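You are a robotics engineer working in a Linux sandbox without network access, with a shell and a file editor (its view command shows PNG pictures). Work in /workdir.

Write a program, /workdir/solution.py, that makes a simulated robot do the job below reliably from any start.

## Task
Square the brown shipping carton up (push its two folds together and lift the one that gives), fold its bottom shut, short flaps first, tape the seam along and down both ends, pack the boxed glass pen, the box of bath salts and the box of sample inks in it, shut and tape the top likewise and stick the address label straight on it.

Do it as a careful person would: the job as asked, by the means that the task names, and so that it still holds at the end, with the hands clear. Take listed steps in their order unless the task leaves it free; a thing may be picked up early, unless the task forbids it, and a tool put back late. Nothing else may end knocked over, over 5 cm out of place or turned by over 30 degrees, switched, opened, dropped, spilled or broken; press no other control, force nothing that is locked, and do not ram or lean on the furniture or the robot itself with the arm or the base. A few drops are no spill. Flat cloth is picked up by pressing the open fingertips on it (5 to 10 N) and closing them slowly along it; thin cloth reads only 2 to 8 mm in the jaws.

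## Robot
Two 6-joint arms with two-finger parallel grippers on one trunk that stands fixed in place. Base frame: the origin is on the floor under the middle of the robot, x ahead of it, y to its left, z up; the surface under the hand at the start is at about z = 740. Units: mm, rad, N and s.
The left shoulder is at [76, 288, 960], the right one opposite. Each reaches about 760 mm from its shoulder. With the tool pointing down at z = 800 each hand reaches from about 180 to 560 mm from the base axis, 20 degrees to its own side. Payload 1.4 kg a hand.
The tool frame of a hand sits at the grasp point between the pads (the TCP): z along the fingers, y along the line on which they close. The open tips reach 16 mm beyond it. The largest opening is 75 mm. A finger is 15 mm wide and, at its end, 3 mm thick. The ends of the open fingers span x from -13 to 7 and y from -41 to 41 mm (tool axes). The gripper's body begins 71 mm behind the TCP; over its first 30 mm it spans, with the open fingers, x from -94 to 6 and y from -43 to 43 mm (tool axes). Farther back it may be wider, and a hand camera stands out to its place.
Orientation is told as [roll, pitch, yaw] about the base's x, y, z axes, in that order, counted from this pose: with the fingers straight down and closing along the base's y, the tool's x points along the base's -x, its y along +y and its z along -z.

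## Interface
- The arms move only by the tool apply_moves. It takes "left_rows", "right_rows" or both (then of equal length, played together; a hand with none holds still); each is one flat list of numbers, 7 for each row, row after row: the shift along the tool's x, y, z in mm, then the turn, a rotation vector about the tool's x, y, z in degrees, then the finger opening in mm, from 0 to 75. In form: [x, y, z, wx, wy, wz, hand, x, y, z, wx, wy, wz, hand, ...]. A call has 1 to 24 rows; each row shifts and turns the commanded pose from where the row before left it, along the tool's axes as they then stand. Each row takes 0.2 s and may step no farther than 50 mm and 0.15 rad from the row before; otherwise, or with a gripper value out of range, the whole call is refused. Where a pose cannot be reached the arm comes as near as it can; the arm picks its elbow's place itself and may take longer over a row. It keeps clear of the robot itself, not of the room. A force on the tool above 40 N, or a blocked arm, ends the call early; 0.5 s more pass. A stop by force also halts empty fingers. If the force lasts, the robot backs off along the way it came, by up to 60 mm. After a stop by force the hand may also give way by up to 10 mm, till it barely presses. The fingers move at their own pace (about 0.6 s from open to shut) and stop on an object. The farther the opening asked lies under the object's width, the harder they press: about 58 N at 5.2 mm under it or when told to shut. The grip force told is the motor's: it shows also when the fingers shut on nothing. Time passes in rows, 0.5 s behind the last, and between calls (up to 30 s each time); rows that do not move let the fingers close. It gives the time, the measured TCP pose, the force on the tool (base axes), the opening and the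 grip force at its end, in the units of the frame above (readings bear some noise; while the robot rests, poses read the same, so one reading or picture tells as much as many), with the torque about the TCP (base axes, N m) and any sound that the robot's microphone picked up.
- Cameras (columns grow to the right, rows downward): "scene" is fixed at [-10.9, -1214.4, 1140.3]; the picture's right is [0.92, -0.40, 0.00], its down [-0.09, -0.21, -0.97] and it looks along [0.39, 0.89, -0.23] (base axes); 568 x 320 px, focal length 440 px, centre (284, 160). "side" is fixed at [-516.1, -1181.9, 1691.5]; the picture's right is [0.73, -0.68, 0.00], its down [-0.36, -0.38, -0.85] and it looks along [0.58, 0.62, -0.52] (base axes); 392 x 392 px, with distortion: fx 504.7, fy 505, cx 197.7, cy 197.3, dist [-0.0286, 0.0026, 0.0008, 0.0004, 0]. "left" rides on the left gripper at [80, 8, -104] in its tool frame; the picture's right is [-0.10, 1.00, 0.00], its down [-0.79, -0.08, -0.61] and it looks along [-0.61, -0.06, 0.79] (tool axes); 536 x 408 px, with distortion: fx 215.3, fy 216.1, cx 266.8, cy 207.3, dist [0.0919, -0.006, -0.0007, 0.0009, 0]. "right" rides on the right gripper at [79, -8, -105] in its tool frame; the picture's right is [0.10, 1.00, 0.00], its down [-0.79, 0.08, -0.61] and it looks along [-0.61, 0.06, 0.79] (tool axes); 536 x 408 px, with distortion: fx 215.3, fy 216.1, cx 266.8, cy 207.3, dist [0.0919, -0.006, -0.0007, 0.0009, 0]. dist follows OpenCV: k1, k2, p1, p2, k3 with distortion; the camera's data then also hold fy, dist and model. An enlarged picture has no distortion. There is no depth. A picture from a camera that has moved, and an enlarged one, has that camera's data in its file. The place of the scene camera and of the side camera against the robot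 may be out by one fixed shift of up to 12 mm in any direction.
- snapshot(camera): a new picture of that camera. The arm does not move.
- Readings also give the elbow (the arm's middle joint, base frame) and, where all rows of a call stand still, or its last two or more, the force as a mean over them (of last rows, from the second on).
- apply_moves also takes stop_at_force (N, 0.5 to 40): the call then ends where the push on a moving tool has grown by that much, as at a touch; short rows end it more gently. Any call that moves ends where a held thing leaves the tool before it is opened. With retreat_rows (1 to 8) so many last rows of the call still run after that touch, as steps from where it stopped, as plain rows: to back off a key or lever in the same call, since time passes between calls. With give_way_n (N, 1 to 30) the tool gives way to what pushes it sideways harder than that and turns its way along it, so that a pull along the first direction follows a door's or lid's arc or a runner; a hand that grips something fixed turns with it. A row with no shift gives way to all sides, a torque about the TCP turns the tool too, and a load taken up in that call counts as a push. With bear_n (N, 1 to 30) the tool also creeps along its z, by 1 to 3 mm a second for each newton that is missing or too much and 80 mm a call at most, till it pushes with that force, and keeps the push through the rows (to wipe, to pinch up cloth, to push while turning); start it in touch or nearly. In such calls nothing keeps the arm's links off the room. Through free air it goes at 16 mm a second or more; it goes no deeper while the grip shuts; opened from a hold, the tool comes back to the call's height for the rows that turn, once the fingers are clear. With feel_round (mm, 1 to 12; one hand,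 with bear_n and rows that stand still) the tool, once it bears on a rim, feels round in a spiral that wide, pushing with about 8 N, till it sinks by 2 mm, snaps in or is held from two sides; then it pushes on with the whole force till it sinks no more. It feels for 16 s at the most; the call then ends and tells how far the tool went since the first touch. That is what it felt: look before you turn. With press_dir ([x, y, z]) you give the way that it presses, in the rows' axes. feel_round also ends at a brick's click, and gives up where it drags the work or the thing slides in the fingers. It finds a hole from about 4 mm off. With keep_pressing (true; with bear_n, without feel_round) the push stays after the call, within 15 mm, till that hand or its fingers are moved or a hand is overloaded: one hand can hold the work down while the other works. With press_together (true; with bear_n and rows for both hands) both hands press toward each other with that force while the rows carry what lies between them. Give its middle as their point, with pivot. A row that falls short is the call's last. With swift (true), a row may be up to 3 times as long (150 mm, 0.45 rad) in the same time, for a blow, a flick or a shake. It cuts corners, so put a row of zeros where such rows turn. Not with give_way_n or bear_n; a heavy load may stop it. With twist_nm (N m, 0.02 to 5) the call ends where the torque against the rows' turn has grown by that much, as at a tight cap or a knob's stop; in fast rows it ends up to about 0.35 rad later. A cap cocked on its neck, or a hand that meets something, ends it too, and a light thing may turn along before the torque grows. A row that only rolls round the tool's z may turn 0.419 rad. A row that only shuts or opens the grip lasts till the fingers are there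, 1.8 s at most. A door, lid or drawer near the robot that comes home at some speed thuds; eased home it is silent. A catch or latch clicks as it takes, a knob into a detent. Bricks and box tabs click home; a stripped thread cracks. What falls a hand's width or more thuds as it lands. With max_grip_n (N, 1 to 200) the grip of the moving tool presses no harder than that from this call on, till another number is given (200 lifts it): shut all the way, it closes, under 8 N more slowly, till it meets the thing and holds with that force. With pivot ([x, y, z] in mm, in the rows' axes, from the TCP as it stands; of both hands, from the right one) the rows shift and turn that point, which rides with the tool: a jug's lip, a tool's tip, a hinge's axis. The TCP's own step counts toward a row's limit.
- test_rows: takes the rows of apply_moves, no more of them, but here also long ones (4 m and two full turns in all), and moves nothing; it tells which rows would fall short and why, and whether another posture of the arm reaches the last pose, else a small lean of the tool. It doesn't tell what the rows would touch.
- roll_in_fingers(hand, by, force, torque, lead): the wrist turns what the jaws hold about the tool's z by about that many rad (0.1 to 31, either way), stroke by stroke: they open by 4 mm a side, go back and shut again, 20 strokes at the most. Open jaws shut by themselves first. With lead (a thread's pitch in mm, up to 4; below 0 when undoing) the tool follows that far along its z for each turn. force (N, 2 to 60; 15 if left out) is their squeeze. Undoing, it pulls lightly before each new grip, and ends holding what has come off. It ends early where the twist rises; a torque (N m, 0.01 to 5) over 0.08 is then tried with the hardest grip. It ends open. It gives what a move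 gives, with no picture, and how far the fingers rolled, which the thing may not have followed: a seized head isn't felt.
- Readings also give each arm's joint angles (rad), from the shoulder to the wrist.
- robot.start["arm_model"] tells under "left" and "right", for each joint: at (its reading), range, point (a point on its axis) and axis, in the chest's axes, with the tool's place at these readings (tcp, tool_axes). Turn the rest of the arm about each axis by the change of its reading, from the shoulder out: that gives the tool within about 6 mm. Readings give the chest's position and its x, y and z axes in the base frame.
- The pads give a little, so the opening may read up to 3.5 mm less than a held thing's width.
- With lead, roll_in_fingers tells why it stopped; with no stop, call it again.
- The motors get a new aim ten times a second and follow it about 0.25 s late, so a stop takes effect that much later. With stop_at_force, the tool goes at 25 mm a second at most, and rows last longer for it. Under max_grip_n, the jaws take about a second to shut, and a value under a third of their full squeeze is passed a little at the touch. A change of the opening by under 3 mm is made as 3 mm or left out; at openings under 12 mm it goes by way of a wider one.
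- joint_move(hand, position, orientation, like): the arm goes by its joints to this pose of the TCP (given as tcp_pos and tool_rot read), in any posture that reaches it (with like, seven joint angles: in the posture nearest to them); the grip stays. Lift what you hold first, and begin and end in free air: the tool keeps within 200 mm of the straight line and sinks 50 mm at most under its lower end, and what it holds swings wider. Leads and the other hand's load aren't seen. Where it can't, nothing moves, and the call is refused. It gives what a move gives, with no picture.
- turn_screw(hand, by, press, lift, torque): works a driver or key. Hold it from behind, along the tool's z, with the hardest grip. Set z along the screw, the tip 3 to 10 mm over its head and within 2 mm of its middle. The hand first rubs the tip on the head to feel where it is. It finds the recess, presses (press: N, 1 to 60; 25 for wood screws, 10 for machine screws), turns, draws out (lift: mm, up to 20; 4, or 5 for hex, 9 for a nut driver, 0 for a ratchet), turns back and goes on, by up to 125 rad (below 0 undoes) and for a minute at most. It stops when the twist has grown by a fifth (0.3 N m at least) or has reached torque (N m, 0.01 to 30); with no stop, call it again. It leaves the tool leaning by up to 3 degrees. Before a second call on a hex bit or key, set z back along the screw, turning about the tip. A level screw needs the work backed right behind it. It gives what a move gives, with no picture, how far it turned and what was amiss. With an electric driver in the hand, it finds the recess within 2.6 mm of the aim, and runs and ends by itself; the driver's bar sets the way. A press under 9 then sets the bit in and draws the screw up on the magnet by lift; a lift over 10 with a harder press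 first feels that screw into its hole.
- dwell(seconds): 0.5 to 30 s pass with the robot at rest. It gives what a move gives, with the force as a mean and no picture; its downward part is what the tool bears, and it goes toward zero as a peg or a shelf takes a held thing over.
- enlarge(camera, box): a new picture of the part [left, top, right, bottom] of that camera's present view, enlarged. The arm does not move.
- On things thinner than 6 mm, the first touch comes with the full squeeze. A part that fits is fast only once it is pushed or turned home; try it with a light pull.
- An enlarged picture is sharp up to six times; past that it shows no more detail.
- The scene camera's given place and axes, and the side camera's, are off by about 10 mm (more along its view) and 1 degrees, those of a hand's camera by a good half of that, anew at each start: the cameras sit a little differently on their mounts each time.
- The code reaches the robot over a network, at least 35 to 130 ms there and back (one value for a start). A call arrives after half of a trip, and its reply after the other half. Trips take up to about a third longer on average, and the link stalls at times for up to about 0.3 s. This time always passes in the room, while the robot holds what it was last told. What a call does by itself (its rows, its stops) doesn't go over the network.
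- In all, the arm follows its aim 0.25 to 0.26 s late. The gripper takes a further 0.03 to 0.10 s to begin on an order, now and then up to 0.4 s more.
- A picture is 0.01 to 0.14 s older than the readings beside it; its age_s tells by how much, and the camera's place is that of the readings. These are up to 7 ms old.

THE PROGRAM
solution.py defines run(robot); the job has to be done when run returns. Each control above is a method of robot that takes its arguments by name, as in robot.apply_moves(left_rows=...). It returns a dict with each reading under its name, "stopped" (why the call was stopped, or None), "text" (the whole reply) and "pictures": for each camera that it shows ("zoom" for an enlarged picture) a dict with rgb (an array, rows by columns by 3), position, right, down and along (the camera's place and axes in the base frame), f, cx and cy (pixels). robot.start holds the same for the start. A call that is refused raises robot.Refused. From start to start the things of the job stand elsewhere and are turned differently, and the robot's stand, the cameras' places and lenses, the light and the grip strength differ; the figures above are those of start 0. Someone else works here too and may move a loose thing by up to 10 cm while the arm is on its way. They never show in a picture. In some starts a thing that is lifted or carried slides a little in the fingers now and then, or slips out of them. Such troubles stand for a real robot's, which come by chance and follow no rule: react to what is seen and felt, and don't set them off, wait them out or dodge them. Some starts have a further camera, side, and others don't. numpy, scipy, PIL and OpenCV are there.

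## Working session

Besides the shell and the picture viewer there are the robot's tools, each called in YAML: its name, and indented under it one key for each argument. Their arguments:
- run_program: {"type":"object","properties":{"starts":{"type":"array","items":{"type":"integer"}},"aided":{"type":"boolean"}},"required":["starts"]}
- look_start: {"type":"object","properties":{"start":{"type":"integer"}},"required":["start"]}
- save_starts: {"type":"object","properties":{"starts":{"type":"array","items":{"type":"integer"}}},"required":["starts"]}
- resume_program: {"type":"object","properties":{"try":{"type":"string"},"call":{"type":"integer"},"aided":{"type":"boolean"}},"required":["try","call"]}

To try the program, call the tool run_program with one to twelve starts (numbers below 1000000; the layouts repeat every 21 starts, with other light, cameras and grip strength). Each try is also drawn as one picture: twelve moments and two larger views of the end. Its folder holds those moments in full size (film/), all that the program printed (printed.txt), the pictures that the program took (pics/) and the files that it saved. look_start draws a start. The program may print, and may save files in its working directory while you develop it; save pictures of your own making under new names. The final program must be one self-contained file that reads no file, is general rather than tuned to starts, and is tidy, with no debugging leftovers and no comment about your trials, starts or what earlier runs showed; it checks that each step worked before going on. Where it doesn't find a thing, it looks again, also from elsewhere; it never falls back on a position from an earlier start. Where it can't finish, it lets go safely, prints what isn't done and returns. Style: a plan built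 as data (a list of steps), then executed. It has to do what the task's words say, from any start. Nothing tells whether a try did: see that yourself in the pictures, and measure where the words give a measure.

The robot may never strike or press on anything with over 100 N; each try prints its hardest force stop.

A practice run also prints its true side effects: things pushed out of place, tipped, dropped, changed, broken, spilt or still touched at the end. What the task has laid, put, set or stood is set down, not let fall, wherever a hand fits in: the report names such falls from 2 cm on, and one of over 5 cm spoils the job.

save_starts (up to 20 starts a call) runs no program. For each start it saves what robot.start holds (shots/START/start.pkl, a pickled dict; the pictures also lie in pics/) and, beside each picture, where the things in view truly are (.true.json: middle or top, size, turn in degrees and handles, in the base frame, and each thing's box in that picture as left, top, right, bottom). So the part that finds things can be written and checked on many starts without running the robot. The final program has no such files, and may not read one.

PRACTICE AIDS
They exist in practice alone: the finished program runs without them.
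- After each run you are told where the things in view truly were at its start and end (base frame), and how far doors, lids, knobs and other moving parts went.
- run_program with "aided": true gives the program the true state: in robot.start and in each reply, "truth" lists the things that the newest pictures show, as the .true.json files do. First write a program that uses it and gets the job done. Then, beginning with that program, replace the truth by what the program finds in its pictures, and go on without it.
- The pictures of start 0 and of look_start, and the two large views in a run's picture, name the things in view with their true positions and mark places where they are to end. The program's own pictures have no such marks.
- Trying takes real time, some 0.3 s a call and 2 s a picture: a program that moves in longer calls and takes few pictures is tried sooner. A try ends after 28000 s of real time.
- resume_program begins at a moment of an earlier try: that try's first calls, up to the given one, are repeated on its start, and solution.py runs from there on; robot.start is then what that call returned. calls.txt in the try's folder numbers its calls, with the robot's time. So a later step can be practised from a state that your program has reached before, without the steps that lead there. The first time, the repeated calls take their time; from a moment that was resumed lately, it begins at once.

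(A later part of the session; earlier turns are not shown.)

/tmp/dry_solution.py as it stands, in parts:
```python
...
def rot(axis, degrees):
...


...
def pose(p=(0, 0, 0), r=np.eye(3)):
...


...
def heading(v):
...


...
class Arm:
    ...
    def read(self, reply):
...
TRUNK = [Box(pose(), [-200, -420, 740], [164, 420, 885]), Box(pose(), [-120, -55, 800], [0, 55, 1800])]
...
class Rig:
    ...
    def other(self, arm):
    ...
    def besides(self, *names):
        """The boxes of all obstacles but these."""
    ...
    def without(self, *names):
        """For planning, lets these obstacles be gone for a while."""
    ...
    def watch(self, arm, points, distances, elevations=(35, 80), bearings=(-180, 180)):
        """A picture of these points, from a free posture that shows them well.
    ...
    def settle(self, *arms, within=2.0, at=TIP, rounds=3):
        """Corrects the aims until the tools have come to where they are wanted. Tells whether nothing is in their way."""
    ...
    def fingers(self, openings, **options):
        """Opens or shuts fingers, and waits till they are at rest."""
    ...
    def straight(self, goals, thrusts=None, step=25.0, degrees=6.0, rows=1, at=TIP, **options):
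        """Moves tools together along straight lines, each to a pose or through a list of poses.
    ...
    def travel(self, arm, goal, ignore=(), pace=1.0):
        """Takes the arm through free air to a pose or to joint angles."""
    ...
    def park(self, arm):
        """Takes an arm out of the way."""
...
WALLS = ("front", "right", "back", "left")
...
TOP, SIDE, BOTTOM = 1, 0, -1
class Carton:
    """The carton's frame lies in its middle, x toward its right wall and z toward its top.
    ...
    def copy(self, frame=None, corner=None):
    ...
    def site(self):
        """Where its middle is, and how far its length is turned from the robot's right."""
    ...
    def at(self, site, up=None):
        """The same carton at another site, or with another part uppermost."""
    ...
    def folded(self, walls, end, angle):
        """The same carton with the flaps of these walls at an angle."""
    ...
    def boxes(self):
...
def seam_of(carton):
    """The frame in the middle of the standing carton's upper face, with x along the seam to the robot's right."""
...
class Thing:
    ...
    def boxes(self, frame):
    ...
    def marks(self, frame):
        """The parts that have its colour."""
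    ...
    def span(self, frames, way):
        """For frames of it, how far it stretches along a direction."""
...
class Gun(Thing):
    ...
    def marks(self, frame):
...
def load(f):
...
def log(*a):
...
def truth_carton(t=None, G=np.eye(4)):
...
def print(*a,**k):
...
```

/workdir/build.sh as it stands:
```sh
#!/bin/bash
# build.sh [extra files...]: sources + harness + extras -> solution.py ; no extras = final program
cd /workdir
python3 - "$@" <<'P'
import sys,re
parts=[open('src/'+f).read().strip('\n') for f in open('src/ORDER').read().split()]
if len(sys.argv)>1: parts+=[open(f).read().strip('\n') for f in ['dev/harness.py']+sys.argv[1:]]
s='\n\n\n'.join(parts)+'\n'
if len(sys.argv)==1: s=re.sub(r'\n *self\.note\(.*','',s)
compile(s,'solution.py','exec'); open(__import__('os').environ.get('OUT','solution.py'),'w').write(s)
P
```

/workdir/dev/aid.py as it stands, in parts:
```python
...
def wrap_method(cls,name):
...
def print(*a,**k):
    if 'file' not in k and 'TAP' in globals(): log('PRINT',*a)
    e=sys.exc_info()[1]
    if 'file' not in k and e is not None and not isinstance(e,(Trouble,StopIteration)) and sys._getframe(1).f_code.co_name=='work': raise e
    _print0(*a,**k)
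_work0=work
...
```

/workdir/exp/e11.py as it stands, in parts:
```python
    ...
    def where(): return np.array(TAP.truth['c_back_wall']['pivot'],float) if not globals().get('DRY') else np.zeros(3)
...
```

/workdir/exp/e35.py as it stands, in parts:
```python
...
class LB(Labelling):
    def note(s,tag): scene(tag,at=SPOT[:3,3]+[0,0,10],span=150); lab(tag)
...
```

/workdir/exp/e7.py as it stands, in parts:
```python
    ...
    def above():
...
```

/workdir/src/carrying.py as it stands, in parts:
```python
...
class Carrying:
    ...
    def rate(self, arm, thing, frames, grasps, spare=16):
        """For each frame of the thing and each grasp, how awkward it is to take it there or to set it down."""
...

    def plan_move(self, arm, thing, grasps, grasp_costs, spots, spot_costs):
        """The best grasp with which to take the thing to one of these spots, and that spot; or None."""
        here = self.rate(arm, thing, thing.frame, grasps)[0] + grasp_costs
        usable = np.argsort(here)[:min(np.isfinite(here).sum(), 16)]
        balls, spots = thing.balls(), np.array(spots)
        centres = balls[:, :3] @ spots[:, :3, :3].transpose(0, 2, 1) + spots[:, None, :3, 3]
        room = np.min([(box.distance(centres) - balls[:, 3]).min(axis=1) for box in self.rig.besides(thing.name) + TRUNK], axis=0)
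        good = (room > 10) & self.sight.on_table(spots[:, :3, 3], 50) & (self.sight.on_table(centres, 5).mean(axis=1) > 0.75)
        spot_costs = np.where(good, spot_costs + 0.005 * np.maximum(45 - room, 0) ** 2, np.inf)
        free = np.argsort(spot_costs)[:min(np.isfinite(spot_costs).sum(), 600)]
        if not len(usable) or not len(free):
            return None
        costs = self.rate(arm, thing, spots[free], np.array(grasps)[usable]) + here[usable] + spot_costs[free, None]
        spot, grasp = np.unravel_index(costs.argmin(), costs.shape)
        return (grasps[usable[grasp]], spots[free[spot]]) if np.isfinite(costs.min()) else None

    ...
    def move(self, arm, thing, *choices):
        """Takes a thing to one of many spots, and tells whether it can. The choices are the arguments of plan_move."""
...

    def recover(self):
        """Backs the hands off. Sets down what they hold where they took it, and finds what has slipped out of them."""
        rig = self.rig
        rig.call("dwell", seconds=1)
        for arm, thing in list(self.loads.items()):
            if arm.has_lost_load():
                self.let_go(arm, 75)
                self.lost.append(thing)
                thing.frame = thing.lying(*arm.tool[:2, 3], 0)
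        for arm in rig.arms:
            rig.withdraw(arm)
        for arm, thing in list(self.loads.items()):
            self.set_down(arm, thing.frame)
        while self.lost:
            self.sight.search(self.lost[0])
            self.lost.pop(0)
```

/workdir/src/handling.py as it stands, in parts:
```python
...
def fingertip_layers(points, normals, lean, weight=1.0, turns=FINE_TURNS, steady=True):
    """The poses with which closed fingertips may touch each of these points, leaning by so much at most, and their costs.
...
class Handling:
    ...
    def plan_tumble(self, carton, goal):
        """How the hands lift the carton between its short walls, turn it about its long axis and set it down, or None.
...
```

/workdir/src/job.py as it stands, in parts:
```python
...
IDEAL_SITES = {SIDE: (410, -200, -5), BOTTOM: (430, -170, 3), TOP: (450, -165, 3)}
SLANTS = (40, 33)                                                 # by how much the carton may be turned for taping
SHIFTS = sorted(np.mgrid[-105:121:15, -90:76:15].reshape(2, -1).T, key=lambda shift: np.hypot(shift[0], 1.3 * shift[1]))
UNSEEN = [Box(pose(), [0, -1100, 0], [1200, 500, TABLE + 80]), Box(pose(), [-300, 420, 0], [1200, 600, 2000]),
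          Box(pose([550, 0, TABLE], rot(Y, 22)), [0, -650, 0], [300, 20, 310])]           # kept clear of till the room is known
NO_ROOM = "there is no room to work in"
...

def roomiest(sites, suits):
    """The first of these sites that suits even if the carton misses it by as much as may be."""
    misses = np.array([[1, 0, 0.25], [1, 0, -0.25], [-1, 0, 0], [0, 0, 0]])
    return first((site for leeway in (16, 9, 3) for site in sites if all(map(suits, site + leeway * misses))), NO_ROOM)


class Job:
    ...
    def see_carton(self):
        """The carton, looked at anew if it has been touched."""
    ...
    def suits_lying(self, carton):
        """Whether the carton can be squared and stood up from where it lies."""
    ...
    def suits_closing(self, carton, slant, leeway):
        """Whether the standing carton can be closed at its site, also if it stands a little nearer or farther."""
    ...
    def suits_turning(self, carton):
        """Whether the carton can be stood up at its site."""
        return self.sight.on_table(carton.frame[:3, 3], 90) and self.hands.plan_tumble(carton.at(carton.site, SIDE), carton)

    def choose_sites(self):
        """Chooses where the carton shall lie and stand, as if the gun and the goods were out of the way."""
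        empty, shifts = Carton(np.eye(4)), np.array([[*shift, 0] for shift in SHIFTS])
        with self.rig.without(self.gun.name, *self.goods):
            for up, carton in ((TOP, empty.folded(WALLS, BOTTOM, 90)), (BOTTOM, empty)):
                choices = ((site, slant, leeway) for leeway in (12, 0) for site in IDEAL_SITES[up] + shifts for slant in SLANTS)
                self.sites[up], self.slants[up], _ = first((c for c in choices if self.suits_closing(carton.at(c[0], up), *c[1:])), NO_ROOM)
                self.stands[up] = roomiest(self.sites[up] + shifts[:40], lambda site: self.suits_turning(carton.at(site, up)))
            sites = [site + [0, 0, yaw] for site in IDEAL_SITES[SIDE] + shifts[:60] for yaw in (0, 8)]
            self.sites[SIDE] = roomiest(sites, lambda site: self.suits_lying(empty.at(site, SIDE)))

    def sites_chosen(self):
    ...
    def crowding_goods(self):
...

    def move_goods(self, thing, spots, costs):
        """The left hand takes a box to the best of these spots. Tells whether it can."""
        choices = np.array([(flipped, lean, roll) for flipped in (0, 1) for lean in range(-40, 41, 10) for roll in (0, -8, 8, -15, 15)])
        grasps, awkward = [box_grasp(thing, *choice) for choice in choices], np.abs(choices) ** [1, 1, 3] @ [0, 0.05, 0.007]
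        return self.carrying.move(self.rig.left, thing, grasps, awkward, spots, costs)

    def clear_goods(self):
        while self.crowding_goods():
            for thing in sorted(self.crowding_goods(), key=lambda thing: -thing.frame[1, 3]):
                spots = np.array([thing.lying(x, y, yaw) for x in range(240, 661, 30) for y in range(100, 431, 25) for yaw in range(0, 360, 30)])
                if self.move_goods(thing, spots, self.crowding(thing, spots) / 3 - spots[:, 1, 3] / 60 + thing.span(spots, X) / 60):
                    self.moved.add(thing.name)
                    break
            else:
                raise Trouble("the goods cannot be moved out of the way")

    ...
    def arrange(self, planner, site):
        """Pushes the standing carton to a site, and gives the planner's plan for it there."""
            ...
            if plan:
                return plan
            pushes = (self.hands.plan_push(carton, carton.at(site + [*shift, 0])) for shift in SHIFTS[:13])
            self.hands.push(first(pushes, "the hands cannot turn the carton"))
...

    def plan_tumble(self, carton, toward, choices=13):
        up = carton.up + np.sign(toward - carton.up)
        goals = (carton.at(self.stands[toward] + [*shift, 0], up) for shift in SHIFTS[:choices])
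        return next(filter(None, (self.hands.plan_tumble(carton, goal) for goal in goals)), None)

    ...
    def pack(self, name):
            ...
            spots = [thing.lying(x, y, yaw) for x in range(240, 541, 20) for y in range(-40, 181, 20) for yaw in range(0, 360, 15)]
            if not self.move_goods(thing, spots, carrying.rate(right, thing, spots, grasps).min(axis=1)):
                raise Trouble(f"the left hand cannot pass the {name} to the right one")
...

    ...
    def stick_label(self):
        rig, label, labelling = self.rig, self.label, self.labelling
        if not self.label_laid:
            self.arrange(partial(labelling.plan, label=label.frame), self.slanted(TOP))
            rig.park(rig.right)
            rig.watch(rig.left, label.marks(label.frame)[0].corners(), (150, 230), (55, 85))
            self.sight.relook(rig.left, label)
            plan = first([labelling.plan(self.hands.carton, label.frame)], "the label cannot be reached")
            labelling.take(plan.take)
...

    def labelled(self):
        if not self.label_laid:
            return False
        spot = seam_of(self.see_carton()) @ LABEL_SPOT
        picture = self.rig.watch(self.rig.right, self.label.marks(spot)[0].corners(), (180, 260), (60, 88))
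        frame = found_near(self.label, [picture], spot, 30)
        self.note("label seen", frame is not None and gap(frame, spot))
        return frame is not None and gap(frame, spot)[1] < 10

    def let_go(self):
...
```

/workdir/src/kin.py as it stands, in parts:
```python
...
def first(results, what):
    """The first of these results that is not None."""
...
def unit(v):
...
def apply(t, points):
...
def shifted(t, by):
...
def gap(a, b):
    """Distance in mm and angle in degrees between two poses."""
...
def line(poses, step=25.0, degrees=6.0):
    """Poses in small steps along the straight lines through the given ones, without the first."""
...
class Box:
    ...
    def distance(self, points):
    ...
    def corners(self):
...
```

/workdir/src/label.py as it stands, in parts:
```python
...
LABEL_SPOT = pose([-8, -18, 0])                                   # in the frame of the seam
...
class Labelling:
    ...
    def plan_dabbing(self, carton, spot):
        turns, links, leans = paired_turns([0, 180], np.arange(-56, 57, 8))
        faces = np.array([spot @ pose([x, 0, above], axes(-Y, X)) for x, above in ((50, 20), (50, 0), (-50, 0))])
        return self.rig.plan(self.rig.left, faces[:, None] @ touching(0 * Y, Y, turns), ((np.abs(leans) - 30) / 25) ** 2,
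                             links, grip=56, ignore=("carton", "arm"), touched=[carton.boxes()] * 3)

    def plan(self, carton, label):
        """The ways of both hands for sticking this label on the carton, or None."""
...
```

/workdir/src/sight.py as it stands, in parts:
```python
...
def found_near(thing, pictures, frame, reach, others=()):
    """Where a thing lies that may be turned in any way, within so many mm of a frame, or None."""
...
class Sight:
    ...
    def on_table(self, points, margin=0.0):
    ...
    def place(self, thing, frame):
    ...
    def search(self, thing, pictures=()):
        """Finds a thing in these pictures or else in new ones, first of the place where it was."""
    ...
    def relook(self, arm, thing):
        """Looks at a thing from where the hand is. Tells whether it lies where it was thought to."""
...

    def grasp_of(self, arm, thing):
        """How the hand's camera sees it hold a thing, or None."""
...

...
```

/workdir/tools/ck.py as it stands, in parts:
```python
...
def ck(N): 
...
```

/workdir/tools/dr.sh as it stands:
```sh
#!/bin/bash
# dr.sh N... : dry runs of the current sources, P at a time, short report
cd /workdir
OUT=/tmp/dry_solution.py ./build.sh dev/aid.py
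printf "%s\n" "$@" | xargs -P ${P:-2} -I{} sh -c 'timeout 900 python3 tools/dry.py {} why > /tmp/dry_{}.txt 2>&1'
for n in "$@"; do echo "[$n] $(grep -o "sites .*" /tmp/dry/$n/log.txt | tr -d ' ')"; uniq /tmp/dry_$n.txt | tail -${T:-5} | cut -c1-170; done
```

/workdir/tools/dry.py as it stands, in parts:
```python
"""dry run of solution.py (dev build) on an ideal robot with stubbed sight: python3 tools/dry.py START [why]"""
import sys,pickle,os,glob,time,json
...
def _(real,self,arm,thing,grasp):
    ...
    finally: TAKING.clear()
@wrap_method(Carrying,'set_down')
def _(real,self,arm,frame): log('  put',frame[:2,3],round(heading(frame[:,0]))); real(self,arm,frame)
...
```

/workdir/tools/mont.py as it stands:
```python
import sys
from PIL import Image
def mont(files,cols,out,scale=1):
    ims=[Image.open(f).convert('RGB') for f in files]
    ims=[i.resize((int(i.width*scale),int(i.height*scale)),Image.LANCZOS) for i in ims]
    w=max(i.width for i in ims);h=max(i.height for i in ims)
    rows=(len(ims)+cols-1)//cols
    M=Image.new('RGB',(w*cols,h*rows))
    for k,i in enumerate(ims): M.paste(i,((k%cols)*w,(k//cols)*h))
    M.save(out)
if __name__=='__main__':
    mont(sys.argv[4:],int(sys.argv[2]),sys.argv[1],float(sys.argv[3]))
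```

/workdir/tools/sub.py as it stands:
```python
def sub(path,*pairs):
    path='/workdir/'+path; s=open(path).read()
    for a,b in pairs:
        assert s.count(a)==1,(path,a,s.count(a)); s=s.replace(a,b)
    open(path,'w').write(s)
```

```bash
cd /workdir && (P=1 nohup tools/dr.sh 2 12 > /tmp/dr_out.txt 2>&1 &) ; sed -n 73,79p runs/060_start4/trace.txt | cut -c1-250; sed -n 74,79p runs/060_start4/calls.txt | cut -c1-400; grep -B14 "cannot follow" /tmp/dry/4/log.txt | cut -c1-200; python3 tools/mont.py /tmp/m.png 2 1 $(ls runs/060_start4/film/* | tail -2)
```

```text
73 150s +0.7 move>take>straight | l [436  92 776] e[ 0.4 -1.2  1.4] 0.3d L0.4 F[-1  1  2] w75 
74 151s +0.5 move>take>straight | l [435  92 763] e[ 0.2 -1.   0.5] 0.3d L0.4 F[0 1 3] w75 
75 154s +2.2 move>take>fingers | l [434  91 760] e[-0.8 -1.8 -1.9] 0.3d L0.4 F[3 0 2] w51 
76 156s +1.4 move>take>fingers | l [434  91 760] e[-0.8 -1.8 -1.9] 0.3d L0.4 F[ 2 -1  2] w51 
77 158s +1.7 move>take>straight | l [436  91 824] e[ 1.4 -2.   1.5] 0.5d L0.4 F[0 0 0] w37 stopped in row 6 (left hand): the held thing left the tool; the commanded pose is now the measured one
78 161s +1.4 move>set_down>travel | l [394 349 824] e[ 2.1 -1.4  3.2] 0.7d L0.0 F[ 3  1 -1] w0 
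79 162s +0.9 work>recover>withdraw | l [394 349 825] e[0.7 0.3 1.2] 0.4d L0.0 F[2 0 0] w0 
74 151.0 s apply_moves
75 154.1 s apply_moves
76 155.5 s apply_moves
77 157.9 s apply_moves
78 160.8 s apply_moves
79 161.9 s apply_moves
599 951s   no plan left 4 layers: 1:-8['carton']
599 951s   no plan left 4 layers: 0:-4['carton'] 1:-11['carton']
599 951s   no plan left 4 layers: 0:-13['carton'] 1:-7['carton'] 2:-2['carton']
599 951s   no plan left 4 layers: 0:-14['carton'] 1:-14['carton'] 2:0['carton']
599 951s   no plan left 6 layers: 4:-1['touched']
599 951s   no plan left 4 layers: 0:-8['carton'] 1:-10['carton'] 2:-19['carton']
599 951s   no plan left 4 layers: 0:-16['carton'] 1:-26['carton'] 2:-4['carton']
602 955s   no plan left 4 layers: 1:-8['carton']
602 955s   no plan left 4 layers: 0:-4['carton'] 1:-11['carton']
602 955s   no plan left 4 layers: 0:-13['carton'] 1:-7['carton'] 2:-2['carton']
602 955s   no plan left 4 layers: 0:-14['carton'] 1:-14['carton'] 2:0['carton']
602 955s   no plan left 6 layers: 4:-1['touched']
602 955s   no plan left 4 layers: 0:-8['carton'] 1:-10['carton'] 2:-19['carton']
602 955s   no plan left 4 layers: 0:-16['carton'] 1:-26['carton'] 2:-4['carton']
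635 1002s PRINT stick the label on: the left arm cannot follow its way
```

View /tmp/m.png

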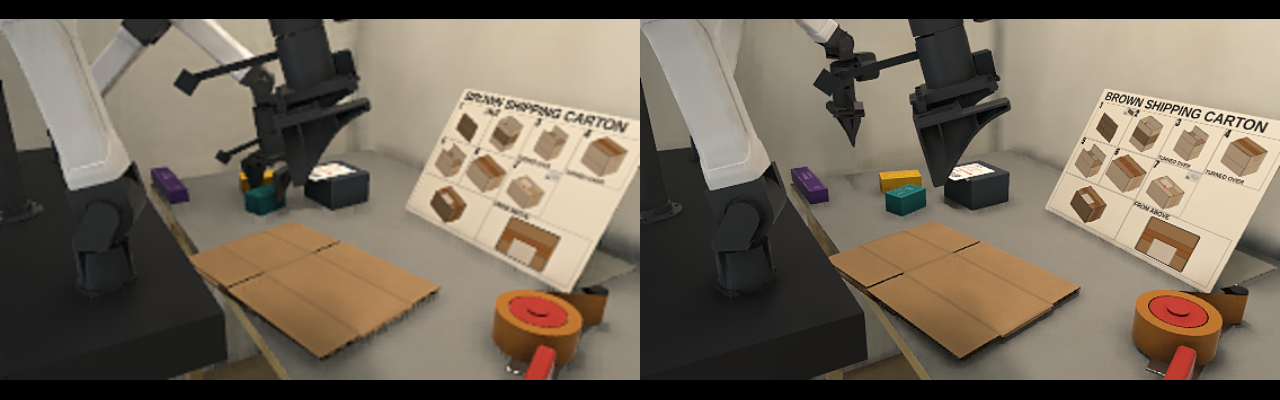

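```bash
cd /workdir && grep -A28 "STEP 6" runs/062_start4/log.txt | cut -c1-200; cat runs/062_start4/printed.txt | tail -5; grep -il "someone" runs/*/printed.txt runs/*/log.txt | head
```

```text
113 223s STEP 6 slide the flat carton to its site
117 231s   seen [363.5, -226.0, 12.8] up0.00 c2.1 [0,0,0,0] [0,0,0,0] cpu1
117 231s   true [364.5, -226.4, 12.7] up0.00 c2.0 [0,0,0,0] [0,0,0,0] 
124 246s   . arrived l[-0.1 -0.8  0.6] r[-1.  -0.1 -0.2] | [364.5, -226.5, 12.7] up-0.00 c2.0 [0,0,0,0] [0,0,0,0]
133 257s   seen [399.6, -272.8, 6.5] up0.00 c2.2 [0,0,0,0] [0,0,0,0] cpu1
133 257s   true [398.8, -273.4, 6.3] up0.00 c2.0 [0,0,0,0] [0,0,0,0] 
133 257s   end True cpu3
133 257s CHECKPOINT s7
133 257s STEP 7 push the carton's folds together
139 268s   . arrived l[-0.8  0.7 -0.4] r[ 0.2 -0.8 -1.3] | [398.8, -273.4, 6.3] up-0.00 c2.0 [0,0,0,0] [0,0,0,0]
142 271s   . bent 2.2 l[-0.9  1.1  1.8] r[ 0.5 -2.8  0.5] | [398.9, -273.4, 6.3] up0.00 c2.0 [0,0,0,0] [0,0,0,0]
144 276s   . bent 13.0 l[-1.6 -2.1  1.9] r[-7.7 12.7 -3.9] | [395.8, -267.5, 5.6] up-0.00 c12.5 [0,0,0,0] [0,0,0,0]
145 281s   . bent 54.0 l[-0.9  0.1 -1. ] r[-4.   3.8 -4.8] | [394.4, -241.6, 5.9] up-0.00 c52.0 [0,0,0,0] [0,0,0,0]
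146 286s   . bent 116.0 l[-1.7  0.1 -1.4] r[-0.6  9.  -5.6] | [387.1, -158.3, 6.5] up0.00 c119.9 [0,0,0,0] [0,0,0,0]
148 304s   . bent 62.0 l[-0.6  1.4 -1.2] r[ 0.4  0.3 -2.2] | [394.5, -220.6, 6.7] up0.00 c71.1 [0,0,0,0] [0,0,0,0]
152 309s   seen [413.9, -240.7, -2.2] up0.00 c67.6 [-1,0,-1,0] [0,0,1,1] cpu1
152 309s   true [410.0, -241.3, -2.5] up-0.00 c67.4 [0,0,0,0] [0,0,0,0] 
152 309s   end True cpu2
152 309s CHECKPOINT s8
152 309s STEP 8 square the carton
152 309s PRINT square the carton: the hands cannot reach the carton's folds
155 314s PRINT square the carton: the hands cannot reach the carton's folds
158 318s PRINT square the carton: the hands cannot reach the carton's folds
161 321s PRINT square the carton: the hands cannot reach the carton's folds
164 325s PRINT square the carton: the hands cannot reach the carton's folds
167 329s   end False cpu0
167 329s PRINT stopped after step 8
square the carton: the hands cannot reach the carton's folds
square the carton: the hands cannot reach the carton's folds
square the carton: the hands cannot reach the carton's folds
square the carton: the hands cannot reach the carton's folds
stopped after step 8
```

```bash
cd /workdir; sed -n 146,153p runs/062_start4/trace.txt | cut -c1-250; cat /tmp/dr_out.txt; cat > /tmp/t1.py <<'E'
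exec(open('/workdir/tools/lib.py').read())
import os
for f in sorted(glob.glob('/workdir/runs/062_start4/looks/01[45]*.pkl')):
    p=load(f); c=truth_carton(p.truth); print(f[-8:],p.arm.name if hasattr(p.arm,'name') else p.arm,c.site,c.corner)
E
python3 /tmp/t1.py; tail -25 exp/common.py | cut -c1-260
```

```text
146 286s +6.7 bend>bend>straight | l [376 -82 740] e[-1.7  0.1 -1.4] 0.6d L0.0 F[0 2 4] w0 | r [ 397 -245  869] e[-0.6  9.  -5.6] 2.0d L0.3 F[ 2 -1  2] w0 
147 299s +13.6 open_up>bend>bend 
148 304s +4.8 bend>bend>straight | l [377 -81 740] e[-0.6  1.4 -1.2] 0.2d L0.0 F[0 1 1] w0 | r [ 415 -405  917] e[ 0.4  0.3 -2.2] 0.5d L0.3 F[ 5 -2  1] w0 
149 307s +2.3 _>watch>travel | l [ 274 -173  965] e[-2.6 -0.6 -0.2] 0.3d L0.0 F[-2  7 -5] w0 
150 0s +0.6 watch>_look_saved>look | l [ 274 -173  965] e[-2.6 -0.6 -0.2] 0.3d L0.0 F[-2  7 -5] w0 
151 309s +0.9 _>watch>travel | r [ 310 -302  959] e[ 0.5 -2.8 -0.1] 0.2d L0.0 F[ 6 -1  3] w0 
152 0s +0.6 watch>_look_saved>look | r [ 310 -302  959] e[ 0.5 -2.8 -0.1] 0.2d L0.0 F[ 6 -1  3] w0 
153 312s +1.1 work>work>recover 
[2] 
choose where to work: there is no room to work in
stopped after step 3
2 dry: robot s 14 cpu s 68
[12] sites{1:[450,-165,3],-1:[430,-170,3],0:[395,-230,3]}{1:33,-1:40}{1:[390,-165,3],-1:[430,-170,3]}
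stand the carton upright: the hands cannot turn the carton over
stopped after step 13
12 dry: robot s 525 cpu s 61
0140.pkl left [ 404.  -274.4    6.3] 2.0
0141.pkl right [ 404.  -274.4    6.3] 2.0
0150.pkl left [ 415.2 -242.3   -2.5] 67.4
0152.pkl right [ 415.2 -242.3   -2.5] 67.4
def truth_obstacles(rig, board_x):
    t=TAP.truth
    for k in ('pen','bath_salts','sample_inks','red_tape_gun','label_feeder'):
        if k in t:
            s=np.array(t[k]['size']); rig.obstacles[k]=[Box(pose(t[k]['centre'],rot(Z,t[k]['yaw'])),-s/2,s/2)]
    rig.obstacles['board']=[Box(pose([board_x,-200,TABLE],rot(Y,20)),[0,-300,0],[200,300,320])]
def park(rig,arm):
    rig.travel(arm,np.array([-0.5,-0.2,1.9,1.2,1.57,0]))
def calibrate(job,views=7):
    rig=job.rig; cal=job.cal=Calibration(rig)
    for a in rig.arms[::-1]:
        p=Picture(rig.robot.start['pictures'][a.name]); print('mount',a.find_mount(p)); cal.add(rig.placed(a,p))
    for a in rig.arms[::-1]:
        park(rig,rig.other(a))
        for k in range(views):
            rig.travel(a,cal.next_view(a)); ok=cal.add(rig.look(a)); print(a.name,ok,round(cal.misfit,2),cal.places)
        print(a.errors)
def tframe(job,k):
    t=TAP.truth[k]; return job.G@pose(t['centre'],rot(Z,t['yaw']))
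def t_obstacles(job):
    for k in ('pen','bath_salts','sample_inks','red_tape_gun','label_feeder'):
        if k in TAP.truth:
            s=np.array(TAP.truth[k]['size']); job.rig.obstacles[k]=[Box(tframe(job,k),-s/2,s/2)]
    if 'address_label' in TAP.truth:
        F=tframe(job,'address_label'); job.rig.obstacles['label_feeder']=[Box(F,[-60,-35,-75],[60,85,2]),Box(F,[-40,-60,-6],[40,57,4])]
```

```bash
cd /workdir && grep -n -A2 "Phase(\[at_folds(104" runs/062_start4/solution.py | cut -c1-200; grep "no plan" /tmp/dry/12/log.txt | tail -13 | cut -c1-200; grep "seen" /tmp/dry/12/log.txt | tail -3;  grep "no plan" /tmp/dry/2/log.txt | cut -d' ' -f3- | sed 's/[-0-9]*\[/[/g;s/(-*[0-9]*)//g' | sort | uniq -c | sort -rn | head -12 | cut -c1-220
```

```text
1798:            Phase([at_folds(104, 0), at_folds(90, 0), at_folds(76, 0), at_folds(62, 0, right_off=(10, 0, 0)),
1799-                   at_folds(62, 0, right_off=(15, 0, 50))])]
1800-
454 523s   no plan left 12 layers: 0:-9['label'] 1:-10['label']
454 523s   no plan left 12 layers: 0:-9['label'] 1:-10['label']
454 523s   no plan left 12 layers: 0:-9['label'] 1:-10['label']
454 523s   no plan left 12 layers: 0:-9['label'] 1:-10['label']
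454 523s   no plan left 12 layers: 0:-9['label'] 1:-10['label']
454 523s   no plan left 12 layers: 0:-9['label'] 1:-10['label']
454 523s   no plan left 12 layers: 0:-9['label'] 1:-10['label']
454 523s   no plan left 12 layers: 0:-9['label'] 1:-10['label']
454 523s   no plan left 12 layers: 0:-9['label'] 1:-10['label']
454 523s   no plan left 12 layers: 0:-9['label'] 1:-10['label']
454 523s   no plan left 12 layers: 0:-9['label'] 1:-10['label']
454 523s   no plan left 12 layers: 0:-9['label'] 1:-10['label']
454 523s   no plan left 12 layers: 0:-9['label'] 1:-10['label']
410 445s   seen [426.0, -171.9, 40.4] up-1.00 c93.0 [90,90,90,90] [0,0,0,0]
428 477s   seen [427.1, -166.9, 0.6] up-1.00 c93.0 [90,90,90,90] [0,0,0,0]
442 511s   seen [423.3, -167.5, 2.2] up0.00 c93.0 [90,90,90,90] [0,0,0,0]
     94   no plan left 11 layers: 0:['label'] 1:['label'] 2:['label']
     48   no plan left 11 layers: 0:['label'] 1:['label']
     15   no plan left 12 layers: 0:['label'] 1:['label'] 2:['label']
     15   no plan left 12 layers: 0:['label'] 1:['label']
      9   no plan right 11 layers: 9:-18body
      7   no plan left 11 layers: 0:['table'] 1:['label'] 2:['label']
      6   no plan left 5 layers: 0:['arm'] 1:['arm'] 4:['arm']
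      5   no plan left 4 layers: 0:reach
      5   no plan left 12 layers: 0:['label'] 1:['table'] 2:['label'] 3:['label']
      5   no plan left 12 layers: 0:['label'] 1:['label'] 3:['label']
      5   no plan left 12 layers: 0:['label'] 1:['label'] 2:['label'] 3:['label']
      5   no plan left 11 layers: 0:['label'] 1:['table']
```

```bash
cd /workdir && cat > /tmp/t3.py <<'E'
exec(open('/workdir/tools/ck.py').read())
N=int(sys.argv[1]); j=ck(N); rig=j.rig
print(N,'table',j.sight.table[:2,3],'label',j.label.frame[:2,3],round(heading(j.label.frame[:,0])),'board',rig.obstacles['room'][0].frame[:2,3])
e=Carton(np.eye(4)); sh=e.folded(WALLS,BOTTOM,90)
with rig.without(j.gun.name,*j.goods):
    for y in (-150,-190,-230,-270):
        row=[]
        for yaw in (-6,3,12):
          for x in (320,350,380,410,440):
            s=[x,y,yaw]; S=sh.at(s,SIDE); S2=S.copy(S.frame@pose(r=rot(X,180)))
            row.append(''.join(c if j.hands.plan_tumble(a,b) else '.' for c,a,b in (('B',e.at(s,SIDE),e.at(s,BOTTOM)),('T',S,sh.at(s,TOP)),('t',S2,sh.at(s,TOP)))))
          row.append('|')
        print(y,*row)
E
python3 /tmp/t3.py 2 > /tmp/a.txt & python3 /tmp/t3.py 12; wait; cat /tmp/a.txt
```

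```text
12 table [ 245.6 -939.9] label [584.2  30.5] 1 board [ 774.2 -308.1]
-150 BT. BT. B.. B.. B.. | ... ... BT. ... ... | ... ... ... ... ... |
-190 BT. BT. B.. B.. B.. | ... ... BT. B.. B.. | ... ... ... BT. B.. |
-230 .T. BT. BT. B.t B.. | ... BT. BT. BT. B.. | ... ... .T. .T. ... |
-270 .T. BT. BTt B.t B.t | .T. .T. .T. BTt BTt | ... ... ... ... ... |
2 table [ 150.9 -944.4] label [494.2  59.2] -10 board [ 664.5 -331. ]
-150 B.. B.. ... ... ... | ... B.. B.. B.. ... | ... ... ... ... ... |
-190 B.. B.. ... ... ... | ... B.. B.. B.. ... | ... ... B.. ... ... |
-230 .T. B.. ... ... ... | BT. BT. B.. ... ... | ... ... .T. ... ... |
-270 .T. BTt B.. ... ... | .T. .T. .T. BTt ... | ... ... ... ... ... |
```

```bash
cd /workdir && grep -h "sites" runs/062_start3/log.txt | cut -c1-200; (grep -h -A12 "STEP 9" runs/074_start3/log.txt;  grep -h -A22 "STEP 13" runs/075_start3/log.txt) | grep -v "seen" | cut -c1-170; grep -h "pushed\|STEP 1[0-9]" runs/075_start3/log.txt | cut -c1-150
```

```text
49 113s   sites {1: [435, -165, 3], -1: [430, -170, 3], 0: [410, -200, -5]} {1: 40, -1: 40} {1: [435, -165, 3], -1: [430, -170, 3]}
167 0s STEP 9 stand the carton bottom up
173 363s   . arrived l[-0.9 -0.3 -0.7] r[-2.2  1.4 -2.6] | [415.7, -203.3, -4.5] up0.00 c92.6 [0,0,0,0] [0,0,0,0]
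177 367s   . clamped l[-5.2 -4.7  3. ] r[3.7 1.1 1. ] | [415.3, -203.5, -3.1] up-0.00 c90.3 [0,0,0,0] [0,0,0,0]
179 376s   . carried l[-1.1 -1.1  7.1] r[-0.6  5.1  9.8] | [428.1, -168.4, 3.4] up-1.00 c88.3 [0,0,0,0] [0,0,1,0]
184 387s   true [428.5, -169.1, 4.2] up-1.00 c88.3 [0,0,0,0] [0,0,1,0] 
184 387s   end True cpu2
184 387s CHECKPOINT s10
184 387s STEP 10 fold the short flaps of the bottom
190 402s   . arrived l[-1.1 -0.2  0.5] r[-0.3 -0.   1.5] | [428.4, -169.2, 4.2] up-1.00 c88.3 [0,0,0,0] [0,0,1,0]
232 451s   . folded 148.0 l[0.7 0.6 0.3] r[-0.5 -1.4 -1.6] | [430.0, -170.9, 3.9] up-1.00 c87.7 [-2,151,-2,146] [0,0,1,0]
241 465s   true [429.9, -171.6, 4.0] up-1.00 c87.4 [-2,97,-2,96] [0,0,1,0] 
386 684s STEP 13 stand the carton upright
392 697s   . arrived l[-1.8 -0.7  1. ] r[-0.7  0.2  0.7] | [430.9, -167.1, 43.7] up-1.00 c90.2 [90,91,90,90] [1,0,1,0]
396 703s   . pushed l[-0.4 -0.7  1.7] r[-0.3 -0.2  0.7] | [428.0, -170.9, 2.0] up-1.00 c90.2 [90,91,90,90] [1,0,1,0]
401 713s   true [428.0, -170.9, 2.0] up-1.00 c90.2 [90,91,90,90] [1,0,1,0] 
408 731s   . arrived l[-0.1  1.   0.2] r[-2.   1.1 -1.5] | [428.0, -170.9, 2.0] up-1.00 c90.2 [90,91,90,90] [1,0,1,0]
412 735s   . clamped l[-0.  -3.4  2.7] r[-2.2  2.2  0.4] | [428.0, -170.0, 1.4] up-1.00 c90.2 [90,91,90,90] [1,0,1,0]
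414 744s   . carried l[-8.1 -3.8  3.1] r[-4.3  0.4 -1.1] | [428.5, -168.3, 1.7] up-0.01 c90.2 [90,90,90,90] [1,0,1,0]
420 756s   true [431.0, -168.2, 1.9] up0.00 c90.1 [90,90,90,90] [1,0,1,0] 
426 767s   . arrived l[-0.2 -0.1 -1.1] r[0.4 0.  2.1] | [431.0, -168.2, 1.9] up0.00 c90.1 [90,90,90,90] [1,0,1,0]
430 770s   . clamped l[-2.  -3.2  1.2] r[-0.1  2.2  0.7] | [431.5, -168.0, 1.7] up0.00 c90.2 [90,90,90,90] [1,0,1,0]
432 779s   . carried l[-5.4 -4.9 -0.3] r[-0.8 -0.3 -0.2] | [446.0, -169.2, 1.6] up1.00 c90.1 [90,90,90,90] [1,0,1,0]
437 790s   true [446.9, -169.0, 1.9] up1.00 c90.1 [90,90,90,90] [1,0,1,0] 
437 790s   end True cpu7
437 790s CHECKPOINT s14
437 790s STEP 14 pack the pen
442 804s   relook 1 pen [356.9 426.8] -90 err [-3.5  5.6  0.5] -0.4 tilt 0 
449 813s   grasp0 pen [-0.  -1.   2.9] [-0.  -0.4 -0.3] w 42.8 true-old [-3.5 -3.6  0.6] 0
452 819s   grasp pen [-0.  -0.1  0.2] [-0.  -0.   0.1] w 42.8 true-old [-0.5 -2.2  1.2] 1
458 826s   relook 1 pen [358.4  81.8] 150 err [ 1.8 -1.9  0.5] -0.2 tilt 0 
466 839s   relook 1 pen [358.5  84.6] 150 err [ 3.1 -4.4  0.5] -0.3 tilt 0 
241 0s STEP 11 fold the long flaps of the bottom
252 487s   . pushed l[-0.1 -0.2  0.7] r[1.5 0.5 0.9] | [433.4, -166.2, 41.5] up-1.00 c91.5 [-2,91,-2,88] [0,0,1,0]
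300 555s STEP 12 tape the bottom
386 684s STEP 13 stand the carton upright
396 703s   . pushed l[-0.4 -0.7  1.7] r[-0.3 -0.2  0.7] | [428.0, -170.9, 2.0] up-1.00 c90.2 [90,91,90,90] [1,0,1,0]
437 790s STEP 14 pack the pen
490 872s STEP 15 pack the bath salts
539 944s STEP 16 pack the inks
592 1016s STEP 17 fold the short flaps of the top
644 1086s STEP 18 fold the long flaps of the top
653 1106s   . pushed l[-5.3  1.5 -4.9] r[ 1.2 -3.  -1.2] | [446.5, -152.7, 36.8] up1.00 c90.1 [90,90,90,90] [-2,89,1,90]
703 1177s STEP 19 tape the top
```

```bash
cd /workdir && cat > /tmp/e.py <<'E'
exec(open('/workdir/tools/sub.py').read())
sub('src/job.py',
('''SHIFTS = sorted(np.mgrid[-105:121:15, -90:76:15].reshape(2, -1).T, key=lambda shift: np.hypot(shift[0], 1.3 * shift[1]))
''','''SHIFTS = np.array(sorted(np.mgrid[-120:121:15, -120:76:15, 0:1].reshape(3, -1).T, key=lambda shift: np.hypot(shift[0], 1.3 * shift[1])))
TURNED_SHIFTS = (SHIFTS[:, None] + np.outer([0, -8, 8], Z)).reshape(-1, 3)
'''),
('''def roomiest(sites, suits):
    """The first of these sites that suits even if the carton misses it by as much as may be."""
    misses = np.array([[1, 0, 0.25], [1, 0, -0.25], [-1, 0, 0], [0, 0, 0]])
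    return first((site for leeway in (16, 9, 3) for site in sites if all(map(suits, site + leeway * misses))), NO_ROOM)
''','''def roomiest(sites, suits, leeways=(9, 4, 0)):
    """The first of these sites that suits even if the carton misses it by as much as may be."""
    misses = np.array([[1, 0.6, -0.25], [1, 0.6, 0.25], [-1, -0.6, 0], [0, 0, 0]])
    return first((site for leeway in leeways for site in sites if all(map(suits, site + leeway * misses))), NO_ROOM)
'''),
('''        """Whether the carton can be stood up at its site."""
        return self.sight.on_table(carton.frame[:3, 3], 90) and self.hands.plan_tumble(carton.at(carton.site, SIDE), carton)
''','''        """Whether the carton, with its bottom shut, can be stood upright from where it lies."""
        return self.sight.on_table(carton.frame[:3, 3], 85) and self.hands.plan_tumble(carton, carton.at(carton.site, TOP))
'''),
('''        empty, shifts = Carton(np.eye(4)), np.array([[*shift, 0] for shift in SHIFTS])
        with self.rig.without(self.gun.name, *self.goods):
            for up, carton in ((TOP, empty.folded(WALLS, BOTTOM, 90)), (BOTTOM, empty)):
                choices = ((site, slant, leeway) for leeway in (12, 0) for site in IDEAL_SITES[up] + shifts for slant in SLANTS)
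                self.sites[up], self.slants[up], _ = first((c for c in choices if self.suits_closing(carton.at(c[0], up), *c[1:])), NO_ROOM)
                self.stands[up] = roomiest(self.sites[up] + shifts[:40], lambda site: self.suits_turning(carton.at(site, up)))
            sites = [site + [0, 0, yaw] for site in IDEAL_SITES[SIDE] + shifts[:60] for yaw in (0, 8)]
            self.sites[SIDE] = roomiest(sites, lambda site: self.suits_lying(empty.at(site, SIDE)))
''','''        tube, sites, stands = Carton(np.eye(4)), self.sites, self.stands
        tray = tube.folded(WALLS, BOTTOM, 90)
        with self.rig.without(self.gun.name, *self.goods):
            for up, carton in ((TOP, tray), (BOTTOM, tube)):
                choices = ((site, slant, leeway) for leeway in (12, 0) for site in IDEAL_SITES[up] + SHIFTS for slant in SLANTS)
                sites[up], self.slants[up], _ = first((c for c in choices if self.suits_closing(carton.at(c[0], up), *c[1:])), NO_ROOM)
            stands[TOP] = roomiest(sites[TOP] + TURNED_SHIFTS, lambda site: self.suits_turning(tray.at(site, SIDE)))
            stands[BOTTOM] = roomiest(sites[BOTTOM] + TURNED_SHIFTS, lambda site: self.plan_tumble(tray.at(site, BOTTOM), TOP, 1))
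            sites[SIDE] = roomiest(IDEAL_SITES[SIDE] + TURNED_SHIFTS[:300], lambda site: self.suits_lying(tube.at(site, SIDE)), (16, 9, 3))
'''),
("carton.at(site + [*shift, 0])) for shift in SHIFTS[:13])","carton.at(site + shift)) for shift in SHIFTS[:13])"),
('''        up = carton.up + np.sign(toward - carton.up)
        goals = (carton.at(self.stands[toward] + [*shift, 0], up) for shift in SHIFTS[:choices])
''','''        """How to give the carton the next quarter turn toward having an end uppermost, or None."""
        stand = self.stands[toward]
        if carton.up == SIDE:
            sites = [*np.linspace(self.sites[toward], stand, int(np.linalg.norm(self.sites[toward] - stand) / 25), False), *stand + SHIFTS[:choices]]
            goals = (carton.at(site, toward) for site in sites)
        else:
            goals = (goal for site in stand + SHIFTS[:choices] for goal in [carton.at(site, SIDE)] if toward == BOTTOM or self.suits_turning(goal))
'''),
('''    def move_goods(self, thing, spots, costs):
        """The left hand takes a box to the best of these spots. Tells whether it can."""
''','''    def move_goods(self, thing, spots, costs, dragging):
        """The left hand takes a box to the best of these spots. Tells whether it can."""
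'''),
('''        return self.carrying.move(self.rig.left, thing, grasps, awkward, spots, costs)
''','''        if dragging and not self.carrying.plan_move(self.rig.left, thing, grasps, awkward, spots, costs):
            self.carrying.drag(self.rig.left, thing, grasps, awkward)
        return self.carrying.move(self.rig.left, thing, grasps, awkward, spots, costs)
'''),
('''            for thing in sorted(self.crowding_goods(), key=lambda thing: -thing.frame[1, 3]):
''','''            for dragging, thing in product((False, True), sorted(self.crowding_goods(), key=lambda thing: -thing.frame[1, 3])):
'''),
("+ thing.span(spots, X) / 60):","+ thing.span(spots, X) / 60, dragging):"),
("carrying.rate(right, thing, spots, grasps).min(axis=1)):","carrying.rate(right, thing, spots, grasps).min(axis=1), True):"),
('''        if not self.label_laid:
            self.arrange(partial(labelling.plan''','''        if self.label_laid and self.label_on_carton() is None:
            self.sight.search(label)
            self.label_laid = False
        if not self.label_laid:
            self.arrange(partial(labelling.plan'''),
('''    def labelled(self):
        if not self.label_laid:
            return False
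        spot = seam_of(self.see_carton()) @ LABEL_SPOT
        picture = self.rig.watch(self.rig.right, self.label.marks(spot)[0].corners(), (180, 260), (60, 88))
        frame = found_near(self.label, [picture], spot, 30)
        self.note("label seen", frame is not None and gap(frame, spot))
        return frame is not None and gap(frame, spot)[1] < 10
''','''    def label_on_carton(self):
        """By how many degrees the label on the carton is askew, or None where it isn't seen there."""
        spot = seam_of(self.see_carton()) @ LABEL_SPOT
        for arm, elevations in product(self.rig.arms[::-1], ((60, 88), (40, 65))):
            frame = found_near(self.label, [self.rig.watch(arm, self.label.marks(spot)[0].corners(), (180, 260), elevations)], spot, 30)
            self.note("label seen", frame is not None and gap(frame, spot))
            if frame is not None:
                return gap(frame, spot)[1]
        return None

    def labelled(self):
        askew = self.label_on_carton() if self.label_laid else None
        return askew is not None and askew < 10
'''))
sub('src/label.py',("for x, above in ((50, 20), (50, 0), (-50, 0))])","for x, above in ((50, 20), (50, 0), (-50, 0), (-50, 12))])"),("touched=[carton.boxes()] * 3)","touched=[carton.boxes()] * 4)"))
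sub('src/carrying.py',
('''    def plan_move(self, arm, thing, grasps, grasp_costs, spots, spot_costs):''','''    def room_at(self, thing, frames):
        """For frames of a thing, how far it would be from all others; below 0 where it would not lie safely on the table."""
        balls, frames = thing.balls(), np.array(frames)
        centres = balls[:, :3] @ frames[:, :3, :3].transpose(0, 2, 1) + frames[:, None, :3, 3]
        room = np.min([(box.distance(centres) - balls[:, 3]).min(axis=1) for box in self.rig.besides(thing.name) + TRUNK], axis=0)
        return np.where(self.sight.on_table(frames[:, :3, 3], 40) & (self.sight.on_table(centres, 5).mean(axis=1) > 0.75), room, -50)

    def plan_move(self, arm, thing, grasps, grasp_costs, spots, spot_costs):'''),
('''        balls, spots = thing.balls(), np.array(spots)
        centres = balls[:, :3] @ spots[:, :3, :3].transpose(0, 2, 1) + spots[:, None, :3, 3]
        room = np.min([(box.distance(centres) - balls[:, 3]).min(axis=1) for box in self.rig.besides(thing.name) + TRUNK], axis=0)
        good = (room > 10) & self.sight.on_table(spots[:, :3, 3], 50) & (self.sight.on_table(centres, 5).mean(axis=1) > 0.75)
        spot_costs = np.where(good, spot_costs''','''        room, spots = self.room_at(thing, spots), np.array(spots)
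        spot_costs = np.where(room > 10, spot_costs'''),
('''    def recover(self):''','''    def plan_drag(self, arm, thing, grasps, grasp_costs):
        """The way of the fingertips that drag a box by its top to where the hand can take it, or None."""
        shifts = np.mgrid[-150:61:30, -120:121:30, 0:1].reshape(3, -1).T
        frames = np.array([shifted(thing.frame, shift) for shift in shifts])
        costs = (self.rate(arm, thing, frames, grasps, 34) + grasp_costs).min(axis=1) + np.linalg.norm(shifts, axis=1) / 20
        for k in np.argsort(costs)[:np.isfinite(costs).sum()]:
            stages = [thing.frame, *line([thing.frame, frames[k]])]
            room, tops = self.room_at(thing, stages), [apply(stage, thing.size / 2 * Z) for stage in stages]
            points = np.array([tops[0] + 25 * Z, *tops, tops[-1] + 25 * Z])
            way = room.min() >= min(room[0], 3) and self.rig.plan(arm, **fingertip_layers(points, np.tile(Z, (len(points), 1)), 40),
                                                                  grip=0, ignore=(thing.name, "arm"), room=3)
            if way:
                return way
        return None

    def drag(self, arm, thing, grasps, grasp_costs):
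        rig = self.rig
        rig.park(rig.other(arm))
        self.sight.inspect(arm, thing)
        way = first([self.plan_drag(arm, thing, grasps, grasp_costs)], f"the hand cannot get at the {thing.name}")
        shift = way.poses[-1, :3, 3] - way.poses[0, :3, 3]
        rig.fingers({arm: 0})
        rig.travel(arm, way.qs[0])
        rig.settle(arm)
        rig.straight({arm: way.poses[[1, 1]]}, {arm: [0 * Z, -4 * Z]}, rows=3)
        rig.straight({arm: way.poses[2:-1]}, {arm: 2 * unit(shift + 1e-6) - 4 * Z}, step=8)
        self.sight.place(thing, shifted(thing.frame, shift))
        rig.straight({arm: way.poses[-2:]}, rows=3)
        self.sight.inspect(arm, thing)

    def recover(self):'''))
sub('src/sight.py',('''    def grasp_of(self, arm, thing):''','''    def inspect(self, arm, thing):
        """Looks at a thing from above."""
        self.rig.watch(arm, thing.marks(thing.frame)[0].corners(), (150, 230), (55, 85))
        self.relook(arm, thing)

    def grasp_of(self, arm, thing):'''))
sub('src/job.py',('''            rig.watch(rig.left, label.marks(label.frame)[0].corners(), (150, 230), (55, 85))
            self.sight.relook(rig.left, label)
''','''            self.sight.inspect(rig.left, label)
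'''))
E
python3 /tmp/e.py; sed -n 1,21p src/kin.py
```

```text
import re
from collections import namedtuple
from contextlib import contextmanager
from functools import cached_property, partial

import cv2
import numpy as np
from scipy.ndimage import gaussian_filter1d, map_coordinates
from scipy.spatial.transform import Rotation

# ----------------------------------------------------------------------------------------------------------------------
# Geometry
# ----------------------------------------------------------------------------------------------------------------------

TABLE = 740.0
DOWN = np.diag([-1.0, 1.0, -1.0])
X, Y, Z = np.eye(3)
SIGNS = np.mgrid[-1:2:2, -1:2:2, -1:2:2].reshape(3, -1).T
BOX_EDGES = np.array([[corner, corner | bit] for bit in (4, 2, 1) for corner in range(8) if not corner & bit])
```

```bash
cd /workdir && cat > /tmp/e.py <<'E'
exec(open('/workdir/tools/sub.py').read())
sub('src/kin.py',("from functools import cached_property, partial\n","from functools import cached_property, partial\nfrom itertools import product\n"))
sub('src/job.py',
("        return self.sight.on_table(carton.frame[:3, 3], 85) and self.hands.plan_tumble(carton, carton.at(carton.site, TOP))","        return self.plan_turn(carton, carton.at(carton.site, TOP))"),
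("        return next(filter(None, (self.hands.plan_tumble(carton, goal) for goal in goals)), None)","        return next(filter(None, (self.plan_turn(carton, goal) for goal in goals)), None)"),
("    def plan_tumble(self, carton, toward, choices=13):","""    def plan_turn(self, carton, goal):
        return self.sight.on_table(np.array([carton.frame, goal.frame])[:, :3, 3], [[65], [85]]).all() and self.hands.plan_tumble(carton, goal)

    def plan_tumble(self, carton, toward, choices=13):"""))
sub('dev/aid.py',("    if 'file' not in k and 'TAP' in globals(): log('PRINT',*a)\n    e=sys.exc_info()[1]\n","    e=sys.exc_info()[1]\n    if 'file' not in k and 'TAP' in globals(): log('PRINT',*a,*(['@','>'.join(f.name for f in traceback.extract_tb(e.__traceback__)[1:])] if e else []))\n"))
sub('tools/dry.py',("@wrap_method(Carrying,'set_down')","@wrap_method(Carrying,'drag')\ndef _(real,self,arm,thing,*a): p=thing.frame[:2,3]; real(self,arm,thing,*a); log('  drag',thing.name,p,thing.frame[:2,3])\n@wrap_method(Carrying,'set_down')"))
E
python3 /tmp/e.py; cat tools/sub.py; time tools/dr.sh 2 9 11 12
```

```text
def sub(path,*pairs):
    path='/workdir/'+path; s=open(path).read()
    for a,b in pairs:
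        assert s.count(a)==1,(path,a,s.count(a)); s=s.replace(a,b)
    open(path,'w').write(s)
[2] sites{1:[420,-165,3],-1:[415,-170,3],0:[335.0,-245.0,3.0]}{1:33,-1:40}{1:[360.0,-240.0,11.0],-1:[415.0,-185.0,3.0]}
stand the carton bottom up: the hands cannot turn the carton over
stand the carton upright: the carton does not come to its site
Done.
2 dry: robot s 1217 cpu s 179
[9] sites{1:[480,-135,3],-1:[475,-170,3],0:[470.0,-200.0,-5.0]}{1:33,-1:40}{1:[480.0,-135.0,3.0],-1:[475.0,-170.0,3.0]}
pack the pen: the left hand cannot pass the pen to the right one
stopped after step 14
9 dry: robot s 590 cpu s 171
[11] sites{1:[450,-150,3],-1:[460,-170,3],0:[455.0,-200.0,-5.0]}{1:40,-1:40}{1:[465.0,-150.0,11.0],-1:[460.0,-170.0,3.0]}
Done.
11 dry: robot s 1078 cpu s 135
[12] sites{1:[450,-165,3],-1:[430,-170,3],0:[395.0,-230.0,3.0]}{1:33,-1:40}{1:[405.0,-195.0,11.0],-1:[430.0,-170.0,3.0]}
stand the carton upright: the carton does not come to its site
Done.
12 dry: robot s 1186 cpu s 126
real	5m7.347s
user	9m35.741s
sys	0m13.355s
```

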